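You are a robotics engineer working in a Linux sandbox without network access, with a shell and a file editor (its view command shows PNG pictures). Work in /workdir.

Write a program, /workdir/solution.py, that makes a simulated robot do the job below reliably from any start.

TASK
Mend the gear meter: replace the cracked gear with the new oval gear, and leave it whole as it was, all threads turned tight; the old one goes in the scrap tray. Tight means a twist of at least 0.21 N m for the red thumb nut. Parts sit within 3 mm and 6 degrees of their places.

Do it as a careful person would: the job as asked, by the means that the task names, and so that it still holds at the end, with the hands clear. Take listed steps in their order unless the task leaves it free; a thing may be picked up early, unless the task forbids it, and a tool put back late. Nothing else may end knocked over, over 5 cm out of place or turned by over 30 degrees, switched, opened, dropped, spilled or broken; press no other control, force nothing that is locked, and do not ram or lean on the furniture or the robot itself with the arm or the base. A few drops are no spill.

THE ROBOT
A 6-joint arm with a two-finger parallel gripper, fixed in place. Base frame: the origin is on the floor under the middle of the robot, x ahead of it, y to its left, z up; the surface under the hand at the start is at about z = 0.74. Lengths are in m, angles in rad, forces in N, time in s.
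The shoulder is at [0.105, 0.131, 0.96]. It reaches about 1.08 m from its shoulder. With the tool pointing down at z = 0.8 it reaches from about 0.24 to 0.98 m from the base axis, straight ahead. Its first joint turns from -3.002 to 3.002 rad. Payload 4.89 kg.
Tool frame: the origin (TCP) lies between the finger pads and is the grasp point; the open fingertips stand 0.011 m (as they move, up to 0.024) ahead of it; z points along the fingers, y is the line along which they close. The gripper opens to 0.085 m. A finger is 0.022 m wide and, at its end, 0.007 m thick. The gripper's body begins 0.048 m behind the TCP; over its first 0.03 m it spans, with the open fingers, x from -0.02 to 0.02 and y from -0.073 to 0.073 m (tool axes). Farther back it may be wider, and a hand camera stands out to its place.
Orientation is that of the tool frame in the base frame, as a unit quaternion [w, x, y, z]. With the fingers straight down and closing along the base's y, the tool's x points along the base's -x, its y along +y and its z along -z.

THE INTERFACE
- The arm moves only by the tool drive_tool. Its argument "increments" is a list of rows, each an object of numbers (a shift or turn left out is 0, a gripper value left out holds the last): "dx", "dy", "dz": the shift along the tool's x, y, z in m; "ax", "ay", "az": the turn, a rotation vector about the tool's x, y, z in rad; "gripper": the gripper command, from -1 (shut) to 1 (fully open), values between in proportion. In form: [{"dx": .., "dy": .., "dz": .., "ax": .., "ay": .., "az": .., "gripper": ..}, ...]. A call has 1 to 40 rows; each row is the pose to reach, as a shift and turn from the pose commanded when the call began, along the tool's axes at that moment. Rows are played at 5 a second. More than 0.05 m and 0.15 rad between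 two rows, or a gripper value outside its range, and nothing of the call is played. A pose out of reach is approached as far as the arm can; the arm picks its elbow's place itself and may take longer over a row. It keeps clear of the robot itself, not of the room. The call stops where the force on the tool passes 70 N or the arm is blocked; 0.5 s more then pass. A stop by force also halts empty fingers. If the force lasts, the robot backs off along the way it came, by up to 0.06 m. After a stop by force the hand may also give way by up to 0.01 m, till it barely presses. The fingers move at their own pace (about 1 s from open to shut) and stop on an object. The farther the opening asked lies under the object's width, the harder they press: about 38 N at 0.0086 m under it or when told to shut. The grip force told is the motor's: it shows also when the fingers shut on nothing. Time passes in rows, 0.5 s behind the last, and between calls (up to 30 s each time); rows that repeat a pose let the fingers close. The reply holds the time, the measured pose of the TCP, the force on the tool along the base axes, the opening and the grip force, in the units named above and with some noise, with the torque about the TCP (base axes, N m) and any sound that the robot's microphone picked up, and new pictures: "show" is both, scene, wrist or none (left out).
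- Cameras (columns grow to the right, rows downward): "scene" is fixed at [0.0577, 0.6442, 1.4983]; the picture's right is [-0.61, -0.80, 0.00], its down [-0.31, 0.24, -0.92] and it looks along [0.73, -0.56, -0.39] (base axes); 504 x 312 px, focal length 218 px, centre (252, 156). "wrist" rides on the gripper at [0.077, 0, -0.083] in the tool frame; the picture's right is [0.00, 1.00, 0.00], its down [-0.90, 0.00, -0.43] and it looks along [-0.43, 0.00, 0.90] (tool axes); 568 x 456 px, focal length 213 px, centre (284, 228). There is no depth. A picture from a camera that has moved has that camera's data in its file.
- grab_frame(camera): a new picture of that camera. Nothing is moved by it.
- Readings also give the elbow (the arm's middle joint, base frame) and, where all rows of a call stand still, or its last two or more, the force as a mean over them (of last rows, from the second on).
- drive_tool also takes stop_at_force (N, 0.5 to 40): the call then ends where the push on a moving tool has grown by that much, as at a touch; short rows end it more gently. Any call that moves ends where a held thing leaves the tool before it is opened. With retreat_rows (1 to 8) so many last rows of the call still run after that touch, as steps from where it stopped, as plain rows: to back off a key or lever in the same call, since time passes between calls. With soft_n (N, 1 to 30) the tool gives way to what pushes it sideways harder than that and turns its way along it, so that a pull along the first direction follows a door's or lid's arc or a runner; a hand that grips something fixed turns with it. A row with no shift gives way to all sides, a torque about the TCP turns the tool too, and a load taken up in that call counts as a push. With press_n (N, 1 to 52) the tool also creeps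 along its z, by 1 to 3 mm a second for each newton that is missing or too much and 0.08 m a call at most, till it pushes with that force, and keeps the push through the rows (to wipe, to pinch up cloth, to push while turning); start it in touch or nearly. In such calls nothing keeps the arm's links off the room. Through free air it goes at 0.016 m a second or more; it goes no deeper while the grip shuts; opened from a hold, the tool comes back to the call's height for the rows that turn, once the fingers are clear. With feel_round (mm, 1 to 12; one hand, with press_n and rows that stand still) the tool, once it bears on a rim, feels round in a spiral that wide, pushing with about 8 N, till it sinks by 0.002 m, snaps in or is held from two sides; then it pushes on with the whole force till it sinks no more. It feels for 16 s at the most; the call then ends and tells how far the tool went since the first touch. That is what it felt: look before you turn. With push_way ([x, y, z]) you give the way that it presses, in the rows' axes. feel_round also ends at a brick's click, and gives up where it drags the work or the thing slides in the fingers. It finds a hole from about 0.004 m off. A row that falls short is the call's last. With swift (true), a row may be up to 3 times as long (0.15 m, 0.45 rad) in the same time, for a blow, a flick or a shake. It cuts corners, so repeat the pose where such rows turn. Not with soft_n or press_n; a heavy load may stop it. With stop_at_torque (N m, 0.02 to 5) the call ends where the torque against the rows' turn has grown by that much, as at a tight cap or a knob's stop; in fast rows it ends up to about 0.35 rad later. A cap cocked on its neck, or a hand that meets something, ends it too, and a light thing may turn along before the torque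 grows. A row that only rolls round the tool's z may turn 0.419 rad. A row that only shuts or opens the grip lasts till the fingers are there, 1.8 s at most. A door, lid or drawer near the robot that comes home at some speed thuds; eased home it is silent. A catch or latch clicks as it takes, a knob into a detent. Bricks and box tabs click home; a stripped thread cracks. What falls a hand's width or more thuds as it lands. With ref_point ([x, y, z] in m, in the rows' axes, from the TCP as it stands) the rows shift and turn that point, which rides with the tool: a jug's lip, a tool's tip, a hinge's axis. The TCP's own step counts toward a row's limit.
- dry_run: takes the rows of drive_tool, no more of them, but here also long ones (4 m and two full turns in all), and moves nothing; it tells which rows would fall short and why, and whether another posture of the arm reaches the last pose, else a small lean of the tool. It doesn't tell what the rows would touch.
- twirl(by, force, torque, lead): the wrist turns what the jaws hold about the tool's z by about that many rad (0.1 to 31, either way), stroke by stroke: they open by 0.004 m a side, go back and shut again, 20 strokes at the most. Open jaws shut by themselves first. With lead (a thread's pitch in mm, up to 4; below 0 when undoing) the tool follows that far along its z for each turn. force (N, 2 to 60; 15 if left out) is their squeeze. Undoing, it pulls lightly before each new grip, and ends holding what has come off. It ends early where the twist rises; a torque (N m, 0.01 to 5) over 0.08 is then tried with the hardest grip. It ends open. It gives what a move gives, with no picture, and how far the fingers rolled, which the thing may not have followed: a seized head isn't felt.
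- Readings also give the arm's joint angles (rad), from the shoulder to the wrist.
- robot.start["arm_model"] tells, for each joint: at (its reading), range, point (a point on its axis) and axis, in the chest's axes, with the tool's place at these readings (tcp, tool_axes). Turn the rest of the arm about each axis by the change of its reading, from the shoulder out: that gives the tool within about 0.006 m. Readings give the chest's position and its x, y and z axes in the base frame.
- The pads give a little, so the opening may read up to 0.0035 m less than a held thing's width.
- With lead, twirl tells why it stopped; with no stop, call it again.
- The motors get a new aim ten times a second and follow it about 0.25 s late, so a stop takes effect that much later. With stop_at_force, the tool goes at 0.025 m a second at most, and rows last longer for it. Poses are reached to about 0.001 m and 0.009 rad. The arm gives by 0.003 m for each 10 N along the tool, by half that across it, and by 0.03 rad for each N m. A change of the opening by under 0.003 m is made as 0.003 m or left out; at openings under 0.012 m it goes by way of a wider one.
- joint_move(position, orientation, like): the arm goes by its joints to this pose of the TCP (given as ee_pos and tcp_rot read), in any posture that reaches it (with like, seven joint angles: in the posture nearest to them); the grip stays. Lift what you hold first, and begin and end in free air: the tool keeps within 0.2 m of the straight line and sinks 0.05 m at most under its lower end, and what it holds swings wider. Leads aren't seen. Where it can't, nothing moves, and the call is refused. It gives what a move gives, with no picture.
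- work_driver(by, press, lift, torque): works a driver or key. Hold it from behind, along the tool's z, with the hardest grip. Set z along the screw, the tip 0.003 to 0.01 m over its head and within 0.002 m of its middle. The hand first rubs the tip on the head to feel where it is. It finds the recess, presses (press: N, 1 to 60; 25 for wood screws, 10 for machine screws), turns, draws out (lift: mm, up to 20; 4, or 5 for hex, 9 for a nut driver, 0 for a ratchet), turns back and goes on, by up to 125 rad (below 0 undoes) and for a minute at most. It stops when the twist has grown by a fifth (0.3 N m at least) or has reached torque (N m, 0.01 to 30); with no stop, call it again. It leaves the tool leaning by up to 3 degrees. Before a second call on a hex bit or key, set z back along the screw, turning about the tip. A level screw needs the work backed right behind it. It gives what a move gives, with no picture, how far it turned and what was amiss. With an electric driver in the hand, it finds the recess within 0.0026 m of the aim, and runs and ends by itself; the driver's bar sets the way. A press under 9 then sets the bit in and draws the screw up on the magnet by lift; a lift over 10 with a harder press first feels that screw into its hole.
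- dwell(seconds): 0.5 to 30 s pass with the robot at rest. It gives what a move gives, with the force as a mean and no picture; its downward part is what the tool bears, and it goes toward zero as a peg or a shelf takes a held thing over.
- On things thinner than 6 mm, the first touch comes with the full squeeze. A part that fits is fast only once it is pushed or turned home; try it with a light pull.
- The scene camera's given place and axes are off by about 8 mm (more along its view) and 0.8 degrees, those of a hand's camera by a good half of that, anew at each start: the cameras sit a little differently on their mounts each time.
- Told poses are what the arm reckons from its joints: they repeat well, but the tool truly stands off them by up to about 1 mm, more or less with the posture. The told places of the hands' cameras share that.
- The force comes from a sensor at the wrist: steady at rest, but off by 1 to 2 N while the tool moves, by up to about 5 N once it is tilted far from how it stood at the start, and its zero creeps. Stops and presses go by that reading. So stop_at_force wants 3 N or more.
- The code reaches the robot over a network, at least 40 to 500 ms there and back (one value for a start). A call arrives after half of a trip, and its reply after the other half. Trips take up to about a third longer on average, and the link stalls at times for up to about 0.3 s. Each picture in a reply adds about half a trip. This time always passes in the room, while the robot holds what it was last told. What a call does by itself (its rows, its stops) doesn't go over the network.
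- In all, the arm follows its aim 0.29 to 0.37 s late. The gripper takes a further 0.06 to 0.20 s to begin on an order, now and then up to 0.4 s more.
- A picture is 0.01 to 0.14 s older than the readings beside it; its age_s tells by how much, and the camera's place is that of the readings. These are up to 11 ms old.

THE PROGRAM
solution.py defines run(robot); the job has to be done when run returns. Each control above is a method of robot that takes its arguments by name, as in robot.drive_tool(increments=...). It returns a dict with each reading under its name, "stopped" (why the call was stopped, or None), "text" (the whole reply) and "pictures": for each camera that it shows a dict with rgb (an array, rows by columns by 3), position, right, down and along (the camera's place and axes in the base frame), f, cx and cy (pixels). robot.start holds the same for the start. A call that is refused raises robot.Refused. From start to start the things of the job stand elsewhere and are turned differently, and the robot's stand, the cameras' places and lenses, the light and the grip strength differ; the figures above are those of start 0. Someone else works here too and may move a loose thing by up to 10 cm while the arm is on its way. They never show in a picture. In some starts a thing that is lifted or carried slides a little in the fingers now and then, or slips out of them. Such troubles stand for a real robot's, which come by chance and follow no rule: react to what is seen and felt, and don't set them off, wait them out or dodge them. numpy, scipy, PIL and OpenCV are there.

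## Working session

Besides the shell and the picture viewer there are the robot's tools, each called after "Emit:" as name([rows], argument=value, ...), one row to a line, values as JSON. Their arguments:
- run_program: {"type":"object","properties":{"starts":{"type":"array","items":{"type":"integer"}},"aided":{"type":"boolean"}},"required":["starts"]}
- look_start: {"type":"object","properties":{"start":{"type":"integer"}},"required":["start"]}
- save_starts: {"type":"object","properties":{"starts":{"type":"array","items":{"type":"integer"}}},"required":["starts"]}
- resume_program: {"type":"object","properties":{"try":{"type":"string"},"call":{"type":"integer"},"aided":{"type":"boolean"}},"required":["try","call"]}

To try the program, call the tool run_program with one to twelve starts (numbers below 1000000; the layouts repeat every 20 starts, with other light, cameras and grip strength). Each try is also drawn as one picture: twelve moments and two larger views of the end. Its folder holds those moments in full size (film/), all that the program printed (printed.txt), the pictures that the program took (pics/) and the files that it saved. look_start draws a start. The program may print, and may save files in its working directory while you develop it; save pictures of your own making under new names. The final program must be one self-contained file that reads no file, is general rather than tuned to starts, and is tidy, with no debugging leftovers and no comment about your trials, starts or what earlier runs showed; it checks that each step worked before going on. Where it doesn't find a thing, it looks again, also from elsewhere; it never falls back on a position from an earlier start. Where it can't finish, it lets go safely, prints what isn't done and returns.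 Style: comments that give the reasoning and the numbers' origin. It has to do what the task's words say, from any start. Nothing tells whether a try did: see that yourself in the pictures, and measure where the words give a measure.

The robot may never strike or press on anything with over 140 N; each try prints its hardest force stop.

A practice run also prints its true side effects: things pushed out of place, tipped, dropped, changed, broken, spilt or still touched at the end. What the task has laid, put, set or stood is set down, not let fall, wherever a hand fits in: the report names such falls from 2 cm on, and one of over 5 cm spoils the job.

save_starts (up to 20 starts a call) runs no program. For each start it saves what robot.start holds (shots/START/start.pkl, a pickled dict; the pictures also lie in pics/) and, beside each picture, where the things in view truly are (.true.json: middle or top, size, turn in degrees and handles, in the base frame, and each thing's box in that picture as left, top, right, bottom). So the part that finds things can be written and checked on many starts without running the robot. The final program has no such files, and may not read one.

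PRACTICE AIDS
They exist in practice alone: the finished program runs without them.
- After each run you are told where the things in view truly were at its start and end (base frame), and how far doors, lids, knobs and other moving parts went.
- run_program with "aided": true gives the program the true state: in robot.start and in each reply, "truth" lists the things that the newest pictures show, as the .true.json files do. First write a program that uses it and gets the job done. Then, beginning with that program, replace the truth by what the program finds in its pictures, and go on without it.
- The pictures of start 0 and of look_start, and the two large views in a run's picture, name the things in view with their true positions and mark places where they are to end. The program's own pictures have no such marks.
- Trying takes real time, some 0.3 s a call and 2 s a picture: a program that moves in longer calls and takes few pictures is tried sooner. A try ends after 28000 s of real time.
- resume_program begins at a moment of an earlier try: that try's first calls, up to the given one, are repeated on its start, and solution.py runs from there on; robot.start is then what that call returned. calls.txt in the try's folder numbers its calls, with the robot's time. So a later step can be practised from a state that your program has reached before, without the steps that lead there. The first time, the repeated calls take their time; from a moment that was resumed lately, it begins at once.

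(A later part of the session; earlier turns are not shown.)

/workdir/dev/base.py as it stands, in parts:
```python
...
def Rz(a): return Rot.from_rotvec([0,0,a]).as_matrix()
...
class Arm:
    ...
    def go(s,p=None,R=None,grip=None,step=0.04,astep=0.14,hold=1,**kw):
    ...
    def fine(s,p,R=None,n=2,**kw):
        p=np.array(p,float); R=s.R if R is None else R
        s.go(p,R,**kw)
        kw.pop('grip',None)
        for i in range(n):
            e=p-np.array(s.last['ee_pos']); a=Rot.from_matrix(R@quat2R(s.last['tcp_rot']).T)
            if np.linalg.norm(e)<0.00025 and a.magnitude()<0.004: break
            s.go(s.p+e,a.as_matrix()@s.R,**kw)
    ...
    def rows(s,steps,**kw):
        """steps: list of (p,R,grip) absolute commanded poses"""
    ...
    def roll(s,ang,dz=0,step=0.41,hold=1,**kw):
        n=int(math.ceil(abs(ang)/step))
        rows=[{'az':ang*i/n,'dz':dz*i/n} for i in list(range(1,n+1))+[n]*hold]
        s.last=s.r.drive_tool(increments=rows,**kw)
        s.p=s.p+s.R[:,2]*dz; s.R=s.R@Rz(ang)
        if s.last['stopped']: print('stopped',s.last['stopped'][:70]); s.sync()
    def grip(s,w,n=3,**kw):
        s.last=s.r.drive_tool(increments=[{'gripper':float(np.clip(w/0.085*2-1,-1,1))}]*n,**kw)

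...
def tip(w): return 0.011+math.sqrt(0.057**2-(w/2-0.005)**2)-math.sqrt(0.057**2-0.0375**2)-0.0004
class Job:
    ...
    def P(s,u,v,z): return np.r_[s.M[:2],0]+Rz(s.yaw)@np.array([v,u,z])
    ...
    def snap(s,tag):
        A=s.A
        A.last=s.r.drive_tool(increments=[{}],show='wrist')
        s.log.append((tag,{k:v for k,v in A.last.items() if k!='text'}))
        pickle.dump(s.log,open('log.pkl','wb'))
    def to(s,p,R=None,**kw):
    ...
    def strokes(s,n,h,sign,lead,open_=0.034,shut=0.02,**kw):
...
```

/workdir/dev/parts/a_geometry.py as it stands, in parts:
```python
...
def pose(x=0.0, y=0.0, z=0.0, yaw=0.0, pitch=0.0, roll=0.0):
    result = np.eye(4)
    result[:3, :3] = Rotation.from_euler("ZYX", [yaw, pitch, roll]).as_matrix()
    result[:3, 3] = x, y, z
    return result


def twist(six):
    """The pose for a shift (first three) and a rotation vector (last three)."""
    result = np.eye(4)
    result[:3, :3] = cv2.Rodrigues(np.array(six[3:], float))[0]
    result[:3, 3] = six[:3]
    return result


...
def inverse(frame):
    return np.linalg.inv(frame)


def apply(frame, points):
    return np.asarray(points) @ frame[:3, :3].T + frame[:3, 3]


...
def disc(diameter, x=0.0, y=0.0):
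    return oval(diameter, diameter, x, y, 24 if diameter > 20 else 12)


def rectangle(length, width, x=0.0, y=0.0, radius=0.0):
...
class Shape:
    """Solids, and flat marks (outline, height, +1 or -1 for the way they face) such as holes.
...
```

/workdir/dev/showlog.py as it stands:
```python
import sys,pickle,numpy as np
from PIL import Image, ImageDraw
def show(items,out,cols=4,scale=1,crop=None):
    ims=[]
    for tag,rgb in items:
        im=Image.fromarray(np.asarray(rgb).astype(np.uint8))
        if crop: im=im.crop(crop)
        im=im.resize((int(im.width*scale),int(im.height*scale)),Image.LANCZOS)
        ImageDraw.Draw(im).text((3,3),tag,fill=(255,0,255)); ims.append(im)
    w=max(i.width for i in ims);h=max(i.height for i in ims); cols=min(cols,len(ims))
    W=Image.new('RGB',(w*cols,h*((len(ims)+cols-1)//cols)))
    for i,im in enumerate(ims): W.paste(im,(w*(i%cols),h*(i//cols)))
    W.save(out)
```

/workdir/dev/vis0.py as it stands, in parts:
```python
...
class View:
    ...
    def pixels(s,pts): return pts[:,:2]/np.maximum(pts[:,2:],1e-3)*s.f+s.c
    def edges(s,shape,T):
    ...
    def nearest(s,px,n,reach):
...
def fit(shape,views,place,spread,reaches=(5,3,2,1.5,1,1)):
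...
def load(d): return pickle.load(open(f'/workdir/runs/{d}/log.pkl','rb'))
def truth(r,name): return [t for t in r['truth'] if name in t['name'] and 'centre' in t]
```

View /tmp/a.png

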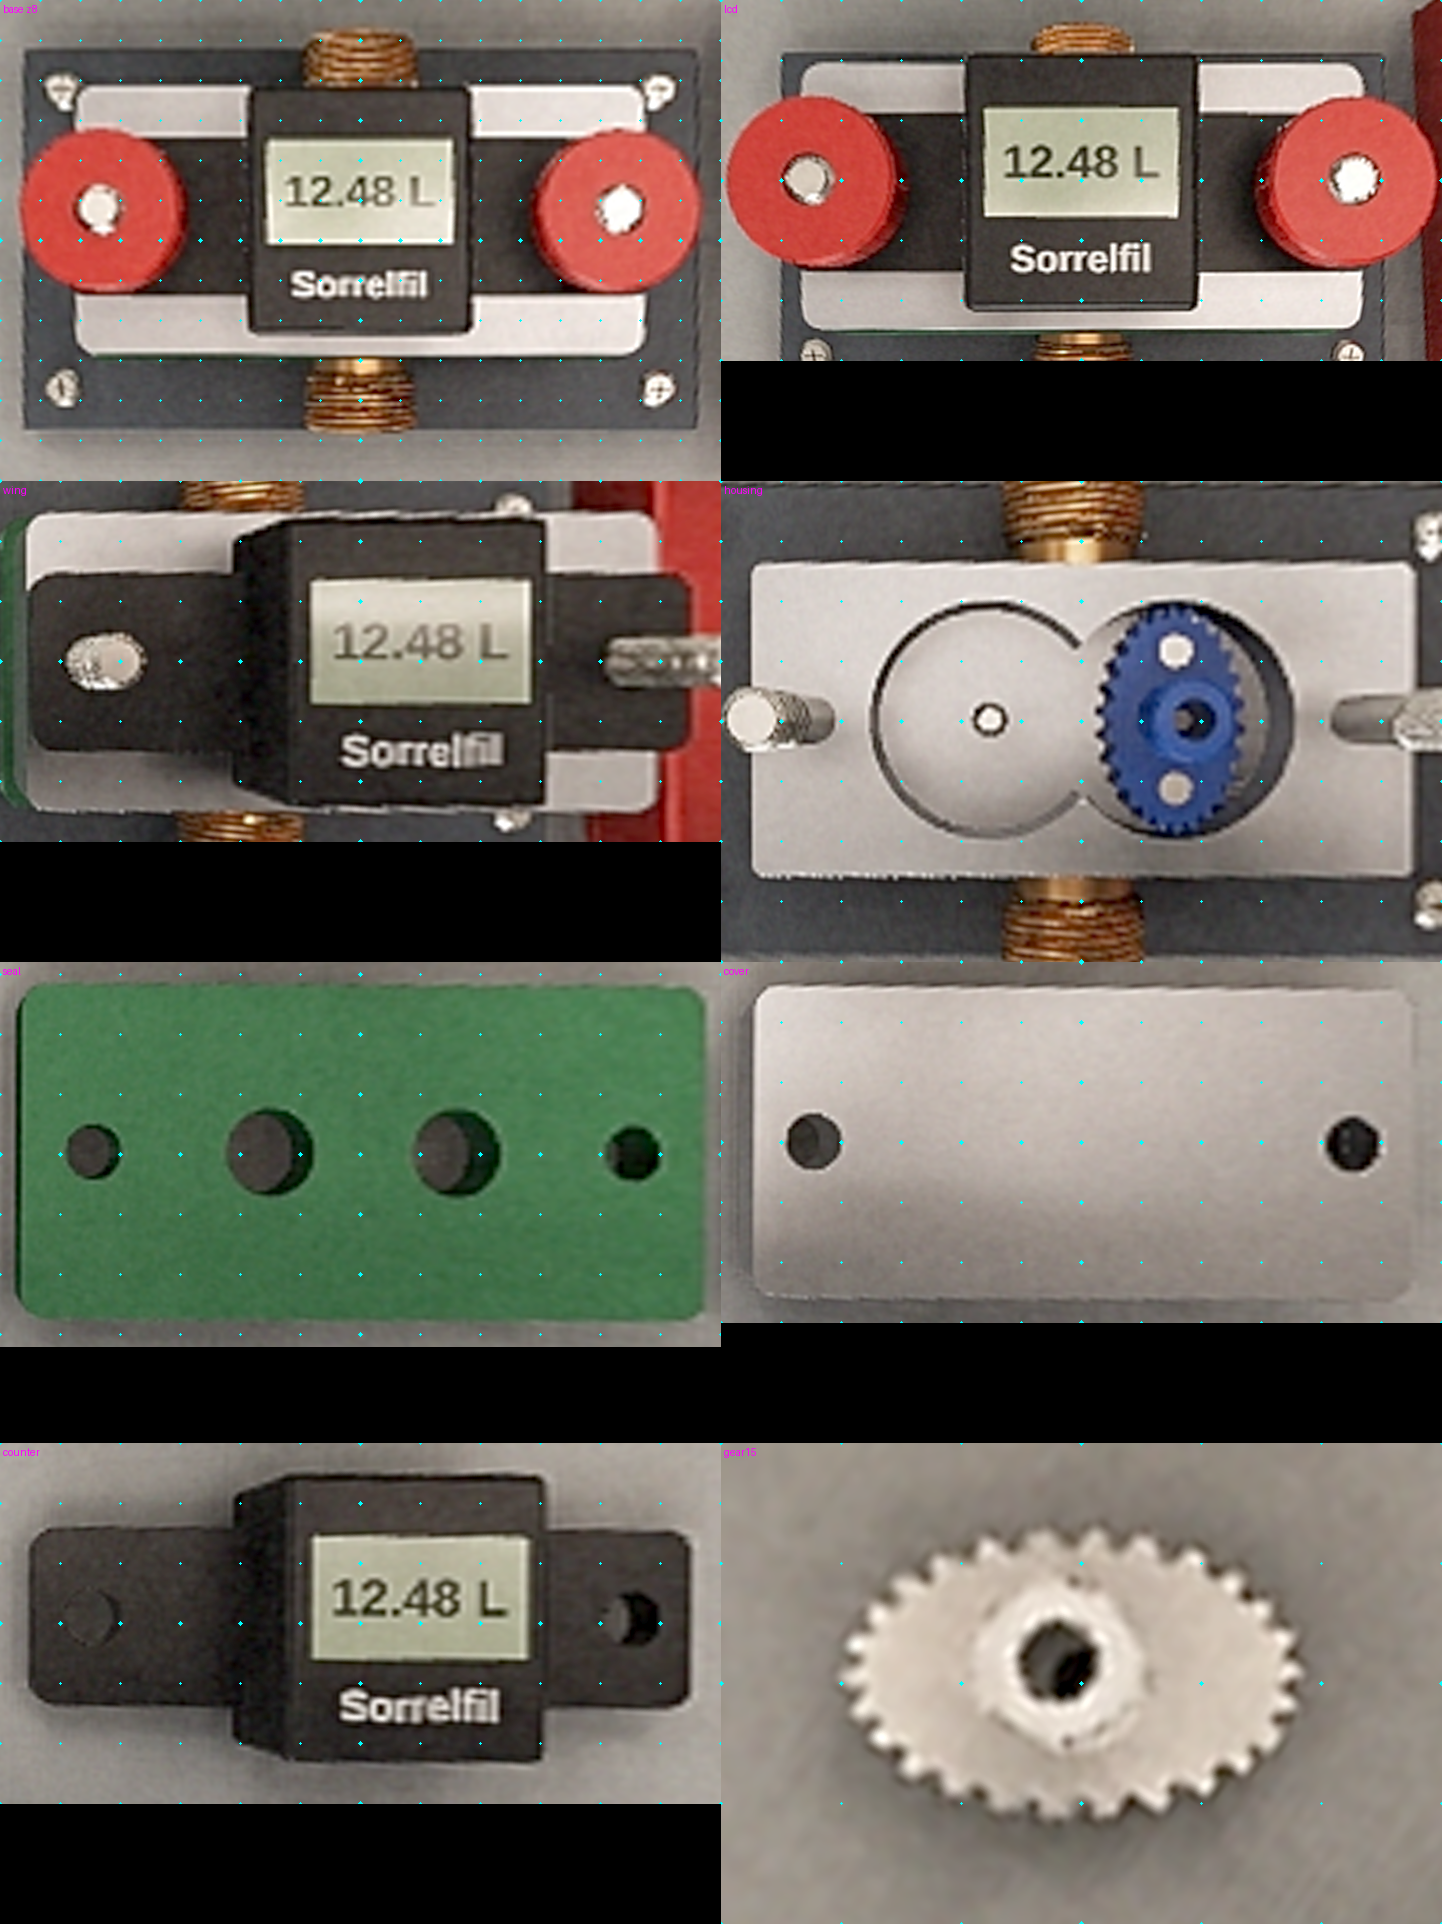

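```bash
cd /workdir && cat > /tmp/t3.py <<'EOF'
exec(open('/workdir/dev/vis0.py').read())
cal=pickle.load(open('/tmp/cal.pkl','rb'))
D=dict(bl=170,bw=96,bh=6,sx=75,sy=38,sd=8,sz=8,nd=28,nl=76,nt=85,st=8,cl=110,cw=52,ct=64,kl=38,kw=42,kt=84,ll=32,lw=18,ly=3,ww=29,wt=70)
def mk(d):
    g=type('o',(),d)
    return Shape([(disc(g.nd,45),g.nl,g.nt),(disc(g.nd,-45),g.nl,g.nt),(rectangle(g.cl,g.cw,radius=5),50,g.ct),(rectangle(g.kl,g.kw),64,g.kt),(rectangle(g.bl,g.bw),0,g.bh),(rectangle(110,g.ww,radius=5),64,g.wt)],
      [(disc(g.st,45),g.nt,1),(disc(g.st,-45),g.nt,1),(rectangle(g.ll,g.lw,0,g.ly),g.kt,1)]+[(disc(g.sd,a*g.sx,b*g.sy),g.sz,1) for a in(1,-1) for b in(1,-1)],[(rectangle(114,56),42,50),(rectangle(110,52),6,42),(rectangle(24,88),14,38)])
runs={st:[View(r) for t,r in load(f'012_start{st}')[4:10]] for st in (21,22,24,28,29,30,34)}
def recal():
    S=mk(D)
    for st,V in runs.items():
        q0,M=cal[st]; place=lambda v,q: inverse(v.told@twist((q0+q)[:6]))@M@pose(*(q0+q)[6:])
        q,sc=fit(S,V,place,[.005]*3+[.01]*3+[.003,.003,.003,.01],(2,1.5,1,1,1)); cal[st]=(q0+q,M)
def score(d):
    S=mk(d); s=[]
    for st,V in runs.items():
        q,M=cal[st]
        for v in V:
            pts,px,n=v.edges(S,inverse(v.told@twist(q[:6]))@M@pose(*q[6:])); s.append(v.nearest(px,n,0.8)[1])
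    return np.concatenate(s).mean()
for it in range(3):
    for k in D:
        for step in ((1,0.5) if it==0 else (0.5,0.25)):
            c=[D[k]-step,D[k],D[k]+step]; D[k]=c[int(np.argmax([score({**D,k:x}) for x in c]))]
    recal(); print(round(score(D),3),D)
for st in runs: print(st,(cal[st][0]*1000).round(1))
EOF
time python3 /tmp/t3.py
```

```text
0.762 {'bl': 170, 'bw': 95.5, 'bh': 6.5, 'sx': 74.5, 'sy': 37.5, 'sd': 7.5, 'sz': 9, 'nd': 28, 'nl': 76, 'nt': 84.5, 'st': 7.5, 'cl': 110.5, 'cw': 52.5, 'ct': 64, 'kl': 39, 'kw': 43, 'kt': 84, 'll': 32.5, 'lw': 18.5, 'ly': 3, 'ww': 29.5, 'wt': 70.5}
0.768 {'bl': 170, 'bw': 95.75, 'bh': 6.5, 'sx': 74.5, 'sy': 37.25, 'sd': 7.5, 'sz': 9.5, 'nd': 28.25, 'nl': 75.75, 'nt': 84.25, 'st': 7.5, 'cl': 110.5, 'cw': 52.5, 'ct': 64, 'kl': 39, 'kw': 42.75, 'kt': 84, 'll': 32.5, 'lw': 18.5, 'ly': 3, 'ww': 29.5, 'wt': 70.0}
0.77 {'bl': 170, 'bw': 95.75, 'bh': 6.5, 'sx': 74.5, 'sy': 37.25, 'sd': 7.25, 'sz': 9.75, 'nd': 28.25, 'nl': 75.75, 'nt': 84.25, 'st': 7.5, 'cl': 110.5, 'cw': 52.5, 'ct': 64, 'kl': 39, 'kw': 42.75, 'kt': 84, 'll': 32.5, 'lw': 18.5, 'ly': 3, 'ww': 29.75, 'wt': 69.75}
21 [-2.1 -1.7  0.6  7.2  4.5 -0.3 -1.3  0.4  1.5 -1.8]
22 [-2.6 -2.8  4.   0.8 -1.  -1.9 -0.  -0.2  1.5  6.3]
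24 [-4.7 -2.8  1.9  3.2  0.4 -8.5 -0.2 -0.   1.7  2.5]
28 [-2.7 -0.8 -4.8  6.3 -6.9 -2.3 -1.  -0.5  1.5  4.9]
29 [ 1.4 -0.8 -4.2 -3.4  0.3  2.   0.4 -0.4  1.1 -3.5]
30 [ 0.1 -2.4  5.3 11.7  0.3  2.7 -0.   0.6  1.4 -5.1]
34 [-0.8  2.7 -5.1 -1.3  6.   3.6  0.5 -0.3  1.5  0.1]
real	0m53.401s
user	0m53.324s
sys	0m0.260s
```

```bash
cd /workdir && cat dev/base.py > dev/drops.py && cat >> dev/drops.py <<'EOF'
def run(robot):
    import io,contextlib,traceback
    with open('out.txt','w') as f, contextlib.redirect_stdout(f):
        try: run2(robot)
        except Exception: traceback.print_exc(file=f)
def run2(robot):
    import os
    seed=int(os.getcwd().split('start')[-1]); rng=np.random.default_rng(seed)
    tr=robot.start['truth']
    c=[t for t in tr if t['name']=='counter head'][0]
    J=Job(robot,c['centre'],math.radians(c['yaw']+90)); A=J.A; P=J.P; D=J.D; Q=math.pi/2
    def report(name):
        for t in A.last['truth']:
            if name in t['name'] and 'centre' in t:
                l=Rz(-J.yaw)@(np.array(t['centre'])-np.r_[J.M[:2],0.74])*1000
                print('  ->',name,'u,v,z',l[[1,0,2]].round(),'yaw',t['yaw'],'tilt',t['tilt'],t['foot_top_z'])
    def looks(name,u,v):
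        for a,t,z,back in ((-Q,0,0.90,0.06),(Q,0,0.90,0.06),(0,0.3,0.90,0.0)):
            J.to(P(u,v,z)-D(a)[:,0]*back,D(a,t),grip=0.085); J.snap('drop '+name)
            if a==-Q: report(name)
        J.to(P(0,0,0.89),D(-Q))
    def drop(name,du,dv,w,inbound=False):
        k=rng.uniform(0.012,0.075); d=(P(du,dv,0)-P(0,0,0)); d/=np.linalg.norm(d); p=A.p.copy()
        if inbound:
            A.go(p+d*0.13); path=[p+d*s for s in (k+0.05,k+0.025,k,max(k-0.025,0),max(k-0.05,0),0,0)]
        else: path=[p+d*s for s in (max(k-0.05,0),max(k-0.025,0),k,k+0.025,k+0.05,k+0.075,k+0.075)]
        if inbound: A.go(path[0]+d*0.025)
        print(name,'dir',du,dv,'in' if inbound else 'out','at',round(k*1000))
        A.rows([(q,A.R,w+0.012 if i>=3 else None) for i,q in enumerate(path)])
        A.go(A.p+[0,0,0.03]); looks(name,du*0.05,dv*0.05)
    for a,t,z,back,u,v in ((0,0,0.92,0.06,0.08,-0.05),(Q,0,0.86,0.04,0,0),(0,0,0.88,0.06,-0.08,0),(-Q,0,0.92,0.06,0,0.06),(-Q,0,0.88,0.06,0,-0.08),(-Q,0,0.86,0.04,0,0)):
        J.to(P(u,v,z)-D(a)[:,0]*back,D(a,t)); J.snap('cal')
    nuts=((0.045,(-0.13,-0.23)),(-0.045,(-0.19,-0.23)))
    h=0.6
    for u,slot in nuts:
        J.to(P(u,0,0.86),D(-Q-h),grip=0.034)
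        A.fine(P(u,0,0.853),D(-Q-h),n=1)
        A.go(A.p-[0,0,0.0135])
        for i in range(11):
            J.strokes(3,h,-1,0.00125,shut=0.02 if i==0 else 0.024)
        A.roll(-h); A.grip(0.0)
        A.go(A.p+[0,0,0.018])
        J.to(P(*slot,0.86))
        if u<0: J.to(P(*slot,0.83))
        A.grip(0.045); J.to(P(*slot,0.87)); looks('nut',*slot)
    plates=(('counter',0.044,0.804,0.806),('cover',0.052,0.790,0.791),('sealing',0.056,0.782,0.7825))
    dirs=[(0,-1),(0,1),(-1,-0.0)]
    dirs=[dirs[(i+seed)%3] for i in range(3)]
    for (name,w,foot,zt),d in zip(plates,dirs):
        J.to(P(0,0,0.88),D(-Q),grip=w+0.014)
        zg=zt+tip(w)
        A.fine(P(0,0,zg),D(-Q),n=1,stop_at_force=10); A.grip(0)
        if abs(A.last['gripper_width']-w)>0.003: print('blocked',name); A.grip(0.085); break
        A.go(P(0,0,zg+0.835-foot),step=0.006,stop_at_force=12)
        drop(name,*d,w,inbound=bool(seed%2))
    else:
        J.to(P(0.0155,0,0.87),D(-Q),grip=0.024)
        A.fine(P(0.0155,0,0.8075),D(-Q),n=1,stop_at_force=10); A.grip(0)
        if abs(A.last['gripper_width']-0.0128)<0.002:
            A.go(P(0.0155,0,0.875),step=0.006,stop_at_force=12)
            J.to(P(0.1,-0.16,0.875)); J.to(P(0.1,-0.16,rng.uniform(0.81,0.875))); A.grip(0.04); J.to(P(0.1,-0.16,0.88)); looks('cracked',0.1,-0.16)
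    J.to(P(0,0,0.95))
EOF
cp dev/drops.py solution.py
```

```text
(no output)
```

Emit:
run_program(starts=[40,42,44,46,48,49,55,59], aided=true)

```text
start 40: the program ran to its end; ended at 351 s after 107 calls; force stops 0; side effects: none; picture: runs/013_start40/film.png
truly, at the start (base frame, m): oval gear middle [0.666, 0.47, 0.755], turned -74.0 degrees; sealing plate middle [0.67, 0.14, 0.786], turned -90.0 degrees; bearing cover middle [0.67, 0.14, 0.797], turned -90.0 degrees; counter head middle [0.67, 0.14, 0.814], turned -90.0 degrees; red thumb nut middle [0.67, 0.185, 0.818], turned -90.0 degrees; red thumb nut middle [0.67, 0.095, 0.818], turned -90.0 degrees; scrap tray top [0.72, -0.075, 0.744], turned -90.0 degrees; spanner middle [0.41, 0.295, 0.744], turned -87.0 degrees
truly, at the end (base frame, m): oval gear middle [0.666, 0.47, 0.755], turned -74.0 degrees; sealing plate middle [0.67, 0.14, 0.786], turned -90.0 degrees; bearing cover middle [0.67, 0.093, 0.833], turned -90.0 degrees; counter head middle [0.811, 0.184, 0.763], turned -87.0 degrees; red thumb nut middle [0.392, -0.046, 0.748], turned -62.0 degrees; red thumb nut middle [0.44, -0.051, 0.748], turned -15.0 degrees; cracked gear middle [0.67, 0.156, 0.781], turned -90.0 degrees; scrap tray top [0.72, -0.075, 0.744], turned -90.0 degrees; gear meter leaflet middle [0.916, 0.115, 0.873], turned -87.0 degrees; green spares tray middle [0.72, 0.345, 0.745], turned -90.0 degrees; scrap tray middle [0.72, -0.075, 0.751], turned -90.0 degrees; spanner middle [0.41, 0.295, 0.744], turned -87.0 degrees; red plug middle [0.708, -0.26, 0.746], turned -90.0 degrees

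start 42: the program ran to its end; ended at 463 s after 134 calls; force stops 0; side effects: none; picture: runs/013_start42/film.png
truly, at the start (base frame, m): oval gear middle [0.58, 0.163, 0.759], turned -51.0 degrees; sealing plate middle [0.62, -0.06, 0.786], turned -90.0 degrees; bearing cover middle [0.62, -0.06, 0.797], turned -90.0 degrees; counter head middle [0.62, -0.06, 0.814], turned -90.0 degrees; red thumb nut middle [0.62, -0.015, 0.818], turned -90.0 degrees; red thumb nut middle [0.62, -0.105, 0.818], turned -90.0 degrees; scrap tray top [0.67, -0.275, 0.744], turned -90.0 degrees; green spares tray middle [0.556, 0.178, 0.745], turned -85.0 degrees; spanner middle [0.36, 0.095, 0.744], turned -87.0 degrees; gear meter leaflet middle [0.861, 0.059, 0.873], turned -83.0 degrees
truly, at the end (base frame, m): oval gear middle [0.58, 0.163, 0.759], turned -51.0 degrees; magnet rotor middle [0.62, -0.075, 0.781], turned 0.0 degrees; sealing plate middle [0.62, -0.118, 0.785], turned -83.0 degrees; bearing cover middle [0.736, -0.046, 0.747], turned -107.0 degrees; counter head middle [0.512, -0.11, 0.75], turned 179.0 degrees; red thumb nut middle [0.391, -0.19, 0.748], turned -36.0 degrees; red thumb nut middle [0.34, -0.232, 0.747], turned 159.0 degrees; cracked gear middle [0.459, 0.04, 0.755], turned -90.0 degrees; scrap tray top [0.67, -0.275, 0.744], turned -90.0 degrees; gear meter leaflet middle [0.866, 0.06, 0.873], turned -83.0 degrees; scrap tray middle [0.67, -0.275, 0.751], turned -90.0 degrees; green spares tray middle [0.556, 0.178, 0.745], turned -85.0 degrees; spanner middle [0.36, 0.095, 0.744], turned -87.0 degrees

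start 44: the program ran to its end; ended at 411 s after 134 calls; force stops 0; side effects: gm gear old was dropped, not set down; picture: runs/013_start44/film.png
truly, at the start (base frame, m): oval gear middle [0.707, -0.036, 0.755], turned 116.0 degrees; sealing plate middle [0.62, -0.11, 0.786], turned -90.0 degrees; bearing cover middle [0.62, -0.11, 0.797], turned -90.0 degrees; counter head middle [0.62, -0.11, 0.814], turned -90.0 degrees; red thumb nut middle [0.62, -0.065, 0.818], turned -90.0 degrees; red thumb nut middle [0.62, -0.155, 0.818], turned -90.0 degrees; scrap tray top [0.67, -0.325, 0.744], turned -90.0 degrees; scrap tray middle [0.67, -0.325, 0.751], turned -90.0 degrees; spanner middle [0.36, 0.045, 0.744], turned -87.0 degrees
truly, at the end (base frame, m): oval gear middle [0.712, -0.027, 0.755], turned 145.0 degrees; magnet rotor middle [0.62, -0.125, 0.781], turned 0.0 degrees; sealing plate middle [0.762, -0.114, 0.744], turned -94.0 degrees; bearing cover middle [0.533, -0.103, 0.766], turned -89.0 degrees; counter head middle [0.438, -0.077, 0.75], turned -103.0 degrees; red thumb nut middle [0.405, -0.246, 0.754], turned -102.0 degrees; red thumb nut middle [0.391, -0.3, 0.748], turned -9.0 degrees; cracked gear middle [0.478, -0.009, 0.751], turned 28.0 degrees; scrap tray top [0.67, -0.325, 0.744], turned -90.0 degrees; gear meter leaflet middle [0.891, -0.08, 0.873], turned -89.0 degrees; green spares tray middle [0.67, 0.095, 0.745], turned -90.0 degrees; scrap tray middle [0.67, -0.325, 0.751], turned -90.0 degrees; spanner middle [0.36, 0.045, 0.744], turned -87.0 degrees

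start 46: the program ran to its end; ended at 401 s after 134 calls; force stops 0; side effects: none; picture: runs/013_start46/film.png
truly, at the start (base frame, m): oval gear middle [0.835, -0.095, 0.755], turned 43.0 degrees; sealing plate middle [0.72, -0.06, 0.786], turned -90.0 degrees; bearing cover middle [0.72, -0.06, 0.797], turned -90.0 degrees; counter head middle [0.72, -0.06, 0.814], turned -90.0 degrees; red thumb nut middle [0.72, -0.015, 0.818], turned -90.0 degrees; red thumb nut middle [0.72, -0.105, 0.818], turned -90.0 degrees; scrap tray top [0.77, -0.275, 0.744], turned -90.0 degrees; spanner middle [0.46, 0.095, 0.744], turned -87.0 degrees; green spares tray middle [0.77, 0.145, 0.745], turned -90.0 degrees; scrap tray middle [0.77, -0.275, 0.751], turned -90.0 degrees; gear meter leaflet middle [0.993, -0.087, 0.873], turned -97.0 degrees
truly, at the end (base frame, m): oval gear middle [0.853, -0.099, 0.755], turned 70.0 degrees; magnet rotor middle [0.72, -0.075, 0.781], turned 0.0 degrees; sealing plate middle [0.667, -0.039, 0.772], turned -89.0 degrees; bearing cover middle [0.627, -0.07, 0.747], turned -72.0 degrees; counter head middle [0.803, -0.065, 0.75], turned -95.0 degrees; red thumb nut middle [0.49, -0.19, 0.748], turned 31.0 degrees; red thumb nut middle [0.457, -0.262, 0.747], turned -138.0 degrees; cracked gear middle [0.56, 0.04, 0.755], turned -61.0 degrees; scrap tray top [0.77, -0.275, 0.744], turned -90.0 degrees; gear meter leaflet middle [0.993, -0.087, 0.873], turned -97.0 degrees; green spares tray middle [0.77, 0.145, 0.745], turned -90.0 degrees; scrap tray middle [0.77, -0.275, 0.751], turned -90.0 degrees; spanner middle [0.46, 0.095, 0.744], turned -87.0 degrees

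start 48: the program ran to its end; ended at 425 s after 133 calls; force stops 0; side effects: none; picture: runs/013_start48/film.png
truly, at the start (base frame, m): oval gear middle [0.855, 0.203, 0.755], turned 62.0 degrees; sealing plate middle [0.67, -0.01, 0.786], turned -90.0 degrees; bearing cover middle [0.67, -0.01, 0.797], turned -90.0 degrees; counter head middle [0.67, -0.01, 0.814], turned -90.0 degrees; red thumb nut middle [0.67, 0.035, 0.818], turned -90.0 degrees; red thumb nut middle [0.67, -0.055, 0.818], turned -90.0 degrees; scrap tray top [0.72, -0.225, 0.744], turned -90.0 degrees; spanner middle [0.41, 0.145, 0.744], turned -87.0 degrees
truly, at the end (base frame, m): oval gear middle [0.855, 0.203, 0.755], turned 62.0 degrees; magnet rotor middle [0.67, -0.026, 0.781], turned 0.0 degrees; sealing plate middle [0.633, -0.143, 0.749], turned 73.0 degrees; bearing cover middle [0.775, -0.011, 0.747], turned -86.0 degrees; counter head middle [0.565, 0.01, 0.75], turned -101.0 degrees; red thumb nut middle [0.588, -0.147, 0.747], turned 176.0 degrees; cracked gear middle [0.512, 0.088, 0.755], turned -92.0 degrees; scrap tray top [0.72, -0.225, 0.744], turned -90.0 degrees; gear meter leaflet middle [0.924, -0.09, 0.873], turned -78.0 degrees; green spares tray middle [0.72, 0.195, 0.745], turned -90.0 degrees; scrap tray middle [0.72, -0.225, 0.751], turned -90.0 degrees; spanner middle [0.41, 0.145, 0.744], turned -87.0 degrees

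start 49: the program ran to its end; ended at 423 s after 140 calls; force stops 0; side effects: none; picture: runs/013_start49/film.png
truly, at the start (base frame, m): oval gear middle [0.539, 0.086, 0.755], turned 24.0 degrees; sealing plate middle [0.62, -0.01, 0.786], turned -90.0 degrees; bearing cover middle [0.62, -0.01, 0.797], turned -90.0 degrees; counter head middle [0.62, -0.01, 0.814], turned -90.0 degrees; red thumb nut middle [0.62, 0.035, 0.818], turned -90.0 degrees; red thumb nut middle [0.62, -0.055, 0.818], turned -90.0 degrees; scrap tray top [0.67, -0.225, 0.744], turned -90.0 degrees; red lead middle [0.551, -0.442, 0.743]; red plug middle [0.658, -0.41, 0.746], turned -90.0 degrees; blue lead middle [0.552, -0.563, 0.743]; red plug middle [0.658, -0.474, 0.746], turned -90.0 degrees; scrap tray middle [0.67, -0.225, 0.751], turned -90.0 degrees; blue plug middle [0.659, -0.53, 0.746], turned -90.0 degrees; blue plug middle [0.659, -0.594, 0.746], turned -90.0 degrees
truly, at the end (base frame, m): oval gear middle [0.539, 0.086, 0.755], turned 24.0 degrees; magnet rotor middle [0.62, -0.026, 0.781], turned 0.0 degrees; sealing plate middle [0.465, 0.097, 0.76], turned -93.0 degrees; bearing cover middle [0.612, -0.154, 0.747], turned 88.0 degrees; counter head middle [0.7, -0.038, 0.75], turned -80.0 degrees; red thumb nut middle [0.39, -0.14, 0.748], turned 9.0 degrees; red thumb nut middle [0.391, -0.2, 0.748], turned -15.0 degrees; cracked gear middle [0.466, 0.113, 0.756], turned -72.0 degrees; scrap tray top [0.679, -0.23, 0.744], turned -95.0 degrees; green spares tray middle [0.67, 0.195, 0.745], turned -90.0 degrees; gear meter leaflet middle [0.896, -0.008, 0.873], turned -88.0 degrees; scrap tray middle [0.679, -0.23, 0.751],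 turned -95.0 degrees; spanner middle [0.36, 0.145, 0.744], turned -87.0 degrees; red plug middle [0.658, -0.41, 0.746], turned -90.0 degrees

start 55: the program ran to its end; ended at 407 s after 140 calls; force stops 0; side effects: none; picture: runs/013_start55/film.png
truly, at the start (base frame, m): oval gear middle [0.668, 0.017, 0.755], turned 73.0 degrees; sealing plate middle [0.77, 0.04, 0.786], turned -90.0 degrees; bearing cover middle [0.77, 0.04, 0.797], turned -90.0 degrees; counter head middle [0.77, 0.04, 0.814], turned -90.0 degrees; red thumb nut middle [0.77, 0.085, 0.818], turned -90.0 degrees; red thumb nut middle [0.77, -0.005, 0.818], turned -90.0 degrees; scrap tray top [0.82, -0.175, 0.744], turned -90.0 degrees; spanner middle [0.51, 0.195, 0.744], turned -87.0 degrees
truly, at the end (base frame, m): oval gear middle [0.651, 0.016, 0.755], turned 81.0 degrees; magnet rotor middle [0.77, 0.024, 0.781], turned 0.0 degrees; sealing plate middle [0.687, 0.073, 0.748], turned -82.0 degrees; bearing cover middle [0.751, -0.092, 0.751], turned 87.0 degrees; counter head middle [0.895, 0.025, 0.75], turned -92.0 degrees; red thumb nut middle [0.54, -0.09, 0.748], turned 21.0 degrees; red thumb nut middle [0.54, -0.15, 0.748], turned -20.0 degrees; cracked gear middle [0.77, 0.056, 0.781], turned -88.0 degrees; scrap tray top [0.821, -0.176, 0.744], turned -90.0 degrees; gear meter leaflet middle [1.023, 0.07, 0.873], turned -92.0 degrees; green spares tray middle [0.82, 0.245, 0.745], turned -90.0 degrees; scrap tray middle [0.821, -0.176, 0.751], turned -90.0 degrees; spanner middle [0.51, 0.195, 0.744], turned -87.0 degrees; red plug middle [0.808, -0.36, 0.746], turned -90.0 degrees

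start 59: the program ran to its end; ended at 438 s after 140 calls; force stops 0; side effects: none; picture: runs/013_start59/film.png
truly, at the start (base frame, m): oval gear middle [0.754, 0.015, 0.755], turned -167.0 degrees; sealing plate middle [0.67, -0.06, 0.786], turned -90.0 degrees; bearing cover middle [0.67, -0.06, 0.797], turned -90.0 degrees; counter head middle [0.67, -0.06, 0.814], turned -90.0 degrees; red thumb nut middle [0.67, -0.015, 0.818], turned -90.0 degrees; red thumb nut middle [0.67, -0.105, 0.818], turned -90.0 degrees; scrap tray top [0.72, -0.275, 0.744], turned -90.0 degrees; green spares tray middle [0.72, 0.145, 0.745], turned -90.0 degrees; spanner middle [0.41, 0.095, 0.744], turned -87.0 degrees; gear meter leaflet middle [0.934, 0.07, 0.873], turned -100.0 degrees
truly, at the end (base frame, m): oval gear middle [0.757, 0.031, 0.755], turned 168.0 degrees; magnet rotor middle [0.67, -0.075, 0.781], turned 0.0 degrees; sealing plate middle [0.76, -0.06, 0.748], turned -111.0 degrees; bearing cover middle [0.586, -0.056, 0.747], turned -100.0 degrees; counter head middle [0.693, -0.196, 0.753], turned 108.0 degrees; red thumb nut middle [0.44, -0.19, 0.748], turned 4.0 degrees; red thumb nut middle [0.44, -0.25, 0.748], turned -23.0 degrees; cracked gear middle [0.512, 0.04, 0.755], turned -89.0 degrees; scrap tray top [0.721, -0.284, 0.744], turned -87.0 degrees; green spares tray middle [0.72, 0.145, 0.745], turned -90.0 degrees; scrap tray middle [0.721, -0.284, 0.751], turned -87.0 degrees; gear meter leaflet middle [0.934, 0.07, 0.873], turned -100.0 degrees; spanner middle [0.41, 0.095, 0.744], turned -87.0 degrees; red plug middle [0.708, -0.46, 0.746], turned -90.0 degrees
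```

```bash
cd /workdir && for s in 40 42 44 46 48 49 55 59; do echo == $s; grep -v stopped runs/013_start$s/out.txt | tr -d '\n' | sed 's/  ->/\n/g; s/u,v,z//g; s/  */ /g' | cut -c1-120; echo; done; python3 -c "
import sys,pickle; sys.path.insert(0,'dev')
from showlog import show
it=[]
for s in (40,42,44,46,48,49,55,59):
    L=pickle.load(open(f'runs/013_start{s}/log.pkl','rb'))
    k=[i for i,(t,r) in enumerate(L) if t in('drop counter','drop cover','drop sealing')]
    it.append((f'{s}',L[k[-3]][1]['pictures']['wrist']['rgb']))
show(it,'/tmp/a.png',cols=3,scale=1,crop=(0,0,568,300))
"
```

```text
== 40

 nut [-186. -278. 8.] yaw -62.0 tilt 0 [0.74, 0.755]
 nut [-45. 0. 78.] yaw -90.0 tilt 0 [0.81, 0.825]
 nut [-186. -278. 8.] yaw -62.0 tilt 0 [0.74, 0.755]
 nut [-191. -230. 8.] yaw -15.0 tilt 0 [0.74, 0.755]counter dir 0 1 out at 58
 counter [ 44. 141. 23.] yaw -87.0 tilt 50 [0.74, 0.787]cover dir -1 -0.0 out at 56
 cover [-47. 0. 93.] yaw -90.0 tilt 0 [0.826, 0.84]blocked sealing

== 42

 nut [-130. -229. 8.] yaw -36.0 tilt 0 [0.74, 0.755]
 nut [-45. 0. 78.] yaw -90.0 tilt 0 [0.81, 0.825]
 nut [-130. -229. 8.] yaw -36.0 tilt 0 [0.74, 0.755]
 nut [-172. -280. 7.] yaw 159.0 tilt 180 [0.74, 0.755]counter dir 0 -1 out at 61
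 counter [ -50. -108. 10.] yaw 179.0 tilt 0 [0.74, 0.76]cover dir 0 1 out at 40
 cover [ 14. 116. 7.] yaw -107.0 tilt 180 [0.74, 0.754]sealing dir -1 -0.0 out at 66
 sealing [-58. 0. 45.] yaw -83.0 tilt 31 [0.751, 0.819]
 cracked [ 100. -161. 15.] yaw -90.0 tilt 0 [0.74, 0.771]

== 44

 nut [-136. -215. 14.] yaw -102.0 tilt 90 [0.74, 0.768]
 nut [-136. -215. 14.] yaw -102.0 tilt 90 [0.74, 0.768]
 nut [-190. -229. 8.] yaw -9.0 tilt 0 [0.74, 0.755]counter dir -1 -0.0 out at 20
 counter [-17. 2. 89.] yaw -90.0 tilt 16 [0.804, 0.854]cover dir 0 -1 out at 28
 cover [ 7. -87. 26.] yaw -89.0 tilt 90 [0.74, 0.792]sealing dir 0 1 out at 38
 sealing [ -4. 142. 4.] yaw -94.0 tilt 180 [0.74, 0.748]
 cracked [ 101. -142. 11.] yaw 28.0 tilt 90 [0.74, 0.762]

== 46

 nut [-130. -230. 8.] yaw 31.0 tilt 0 [0.74, 0.755]
 nut [-130. -230. 8.] yaw 31.0 tilt 0 [0.74, 0.755]
 nut [-202. -263. 7.] yaw -138.0 tilt 180 [0.74, 0.755]counter dir 0 1 out at 69
 counter [-5. 83. 10.] yaw -95.0 tilt 0 [0.74, 0.76]cover dir -1 -0.0 out at 17
 cover [-12. 1. 80.] yaw -90.0 tilt 25 [0.79, 0.849]sealing dir 0 -1 out at 29
 sealing [ 8. -20. 62.] yaw -85.0 tilt 61 [0.765, 0.838]
 cracked [ 100. -160. 15.] yaw -61.0 tilt 0 [0.74, 0.771]

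== 48

 nut [-137. -82. 7.] yaw 176.0 tilt 180 [0.74, 0.755]
 nut [-45. 0. 78.] yaw -90.0 tilt 0 [0.81, 0.825]
 nut [-137. -82. 7.] yaw 176.0 tilt 180 [0.74, 0.755]
 nut [-227. -230. 7.] yaw 23.0 tilt 180 [0.74, 0.755]counter dir 0 -1 out at 36
 counter [ 20. -105. 10.] yaw -101.0 tilt 0 [0.74, 0.76]cover dir 0 1 out at 50
 cover [ -1. 105. 7.] yaw -86.0 tilt 180 [0.74, 0.754]sealing dir -1 -0.0 out at 44
 sealing [-38. -1. 88.] yaw -91.0 tilt 35 [0.791, 0.865]
 cracked [ 98. -158. 15.] yaw -92.0 tilt 0 [0.74, 0.771]

== 49

 nut [-130. -230. 8.] yaw 9.0 tilt 0 [0.74, 0.755]
 nut [-45. 0. 78.] yaw -90.0 tilt 0 [0.81, 0.825]
 nut [-130. -230. 8.] yaw 9.0 tilt 0 [0.74, 0.755]
 nut [-190. -229. 8.] yaw -15.0 tilt 0 [0.74, 0.755]counter dir 0 1 in at 35
 counter [-28. 80. 10.] yaw -80.0 tilt 180 [0.74, 0.76]cover dir -1 -0.0 in at 49
 cover [-144. -8. 7.] yaw 88.0 tilt 180 [0.74, 0.754]sealing dir 0 -1 in at 37
 sealing [ 0. 0. 46.] yaw -90.0 tilt 0 [0.782, 0.791]
 cracked [ 123. -154. 16.] yaw -72.0 tilt 0 [0.74, 0.771]

== 55

 nut [-130. -230. 8.] yaw 21.0 tilt 0 [0.74, 0.755]
 nut [-45. 0. 78.] yaw -90.0 tilt 0 [0.81, 0.825]
 nut [-130. -230. 8.] yaw 21.0 tilt 0 [0.74, 0.755]
 nut [-190. -230. 8.] yaw -20.0 tilt 0 [0.74, 0.755]counter dir 0 1 in at 64
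 counter [-15. 125. 10.] yaw -92.0 tilt 0 [0.74, 0.76]cover dir -1 -0.0 in at 67
 cover [-132. -19. 11.] yaw 87.0 tilt 176 [0.74, 0.763]sealing dir 0 -1 in at 26
 sealing [ 35. -33. 55.] yaw -89.0 tilt 90 [0.748, 0.841]
 cracked [16. 0. 41.] yaw -88.0 tilt 0 [0.766, 0.797]

== 59

 nut [-130. -230. 8.] yaw 4.0 tilt 0 [0.74, 0.755]
 nut [-45. 0. 78.] yaw -90.0 tilt 0 [0.81, 0.825]
 nut [-130. -230. 8.] yaw 4.0 tilt 0 [0.74, 0.755]
 nut [-190. -230. 8.] yaw -23.0 tilt 0 [0.74, 0.755]counter dir -1 -0.0 in at 49
 counter [-136. 23. 13.] yaw 108.0 tilt 170 [0.734, 0.773]cover dir 0 -1 in at 64
 cover [ 4. -84. 7.] yaw -100.0 tilt 180 [0.74, 0.754]sealing dir 0 1 in at 19
 sealing [ 0. 90. 8.] yaw -111.0 tilt 175 [0.74, 0.756]
 cracked [ 100. -158. 15.] yaw -89.0 tilt 0 [0.74, 0.771]
```

View /tmp/a.png

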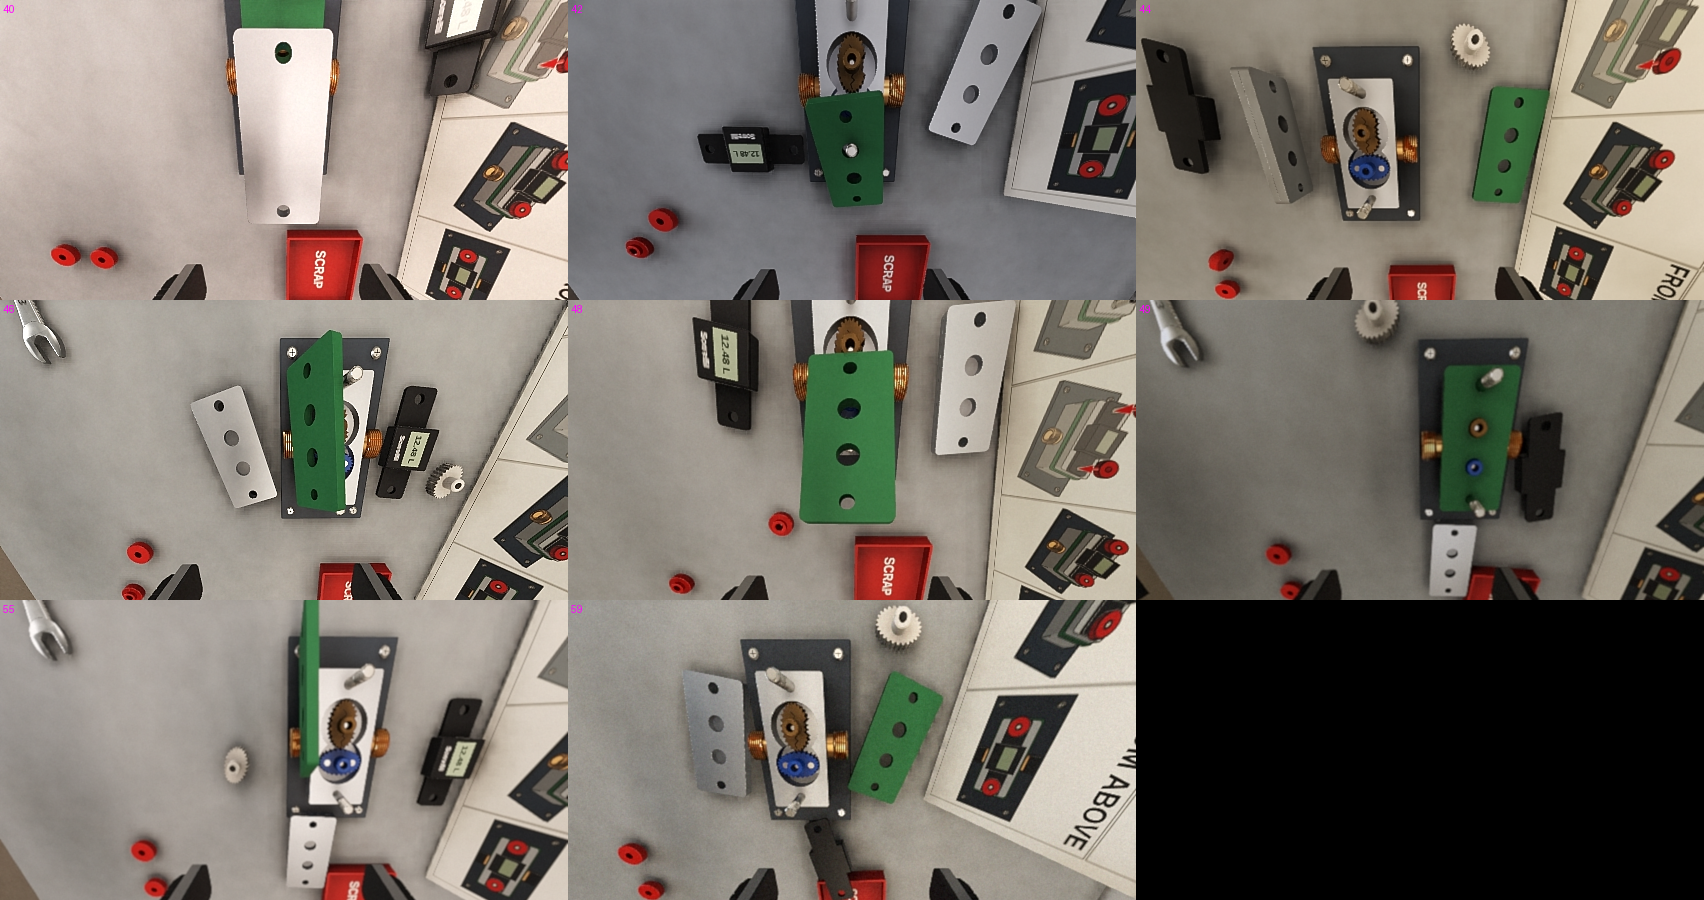

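```bash
cd /workdir && cat > /tmp/t4.py <<'EOF'
exec(open('/workdir/dev/vis0.py').read())
sys.path.insert(0,'/workdir/dev'); from showlog import show
it=[]
def crop(r,c,h=24):
    v=View(r); p=v.pixels(apply(inverse(v.told),[c]))[0].astype(int)
    return cv2.resize(np.ascontiguousarray(v.raw[max(p[1]-h,0):p[1]+h,max(p[0]-h,0):p[0]+h]),(240,240),interpolation=cv2.INTER_CUBIC)
for st,name,tilt in ((44,'nut',90),(42,'nut',180),(46,'nut',180),(44,'cracked',90),(46,'cracked',0)):
    L=load(f'013_start{st}'); n=0
    for t,r in L:
        if t=='drop '+name:
            for x in truth(r,name):
                if x['tilt']==tilt and x['centre'][2]<0.77 and n<3: it.append((f'{st} {name} {tilt}',crop(r,x['centre']))); n+=1
for st in (22,24,30):
    L=load(f'012_start{st}')
    for i in (11,30,47): it.append((f'{st} {L[i][0]}',cv2.resize(np.ascontiguousarray(L[i][1]['pictures']['wrist']['rgb'][215:315,234:334]),(240,240),interpolation=cv2.INTER_CUBIC)))
show(it,'/tmp/a.png',6)
EOF
python3 /tmp/t4.py; ls runs/013_start44/film | head -20
```

```text
00_0s.png
01_18s.png
02_46s.png
03_73s.png
04_101s.png
05_128s.png
06_158s.png
07_196s.png
08_252s.png
09_299s.png
10_353s.png
11_411s.png
```

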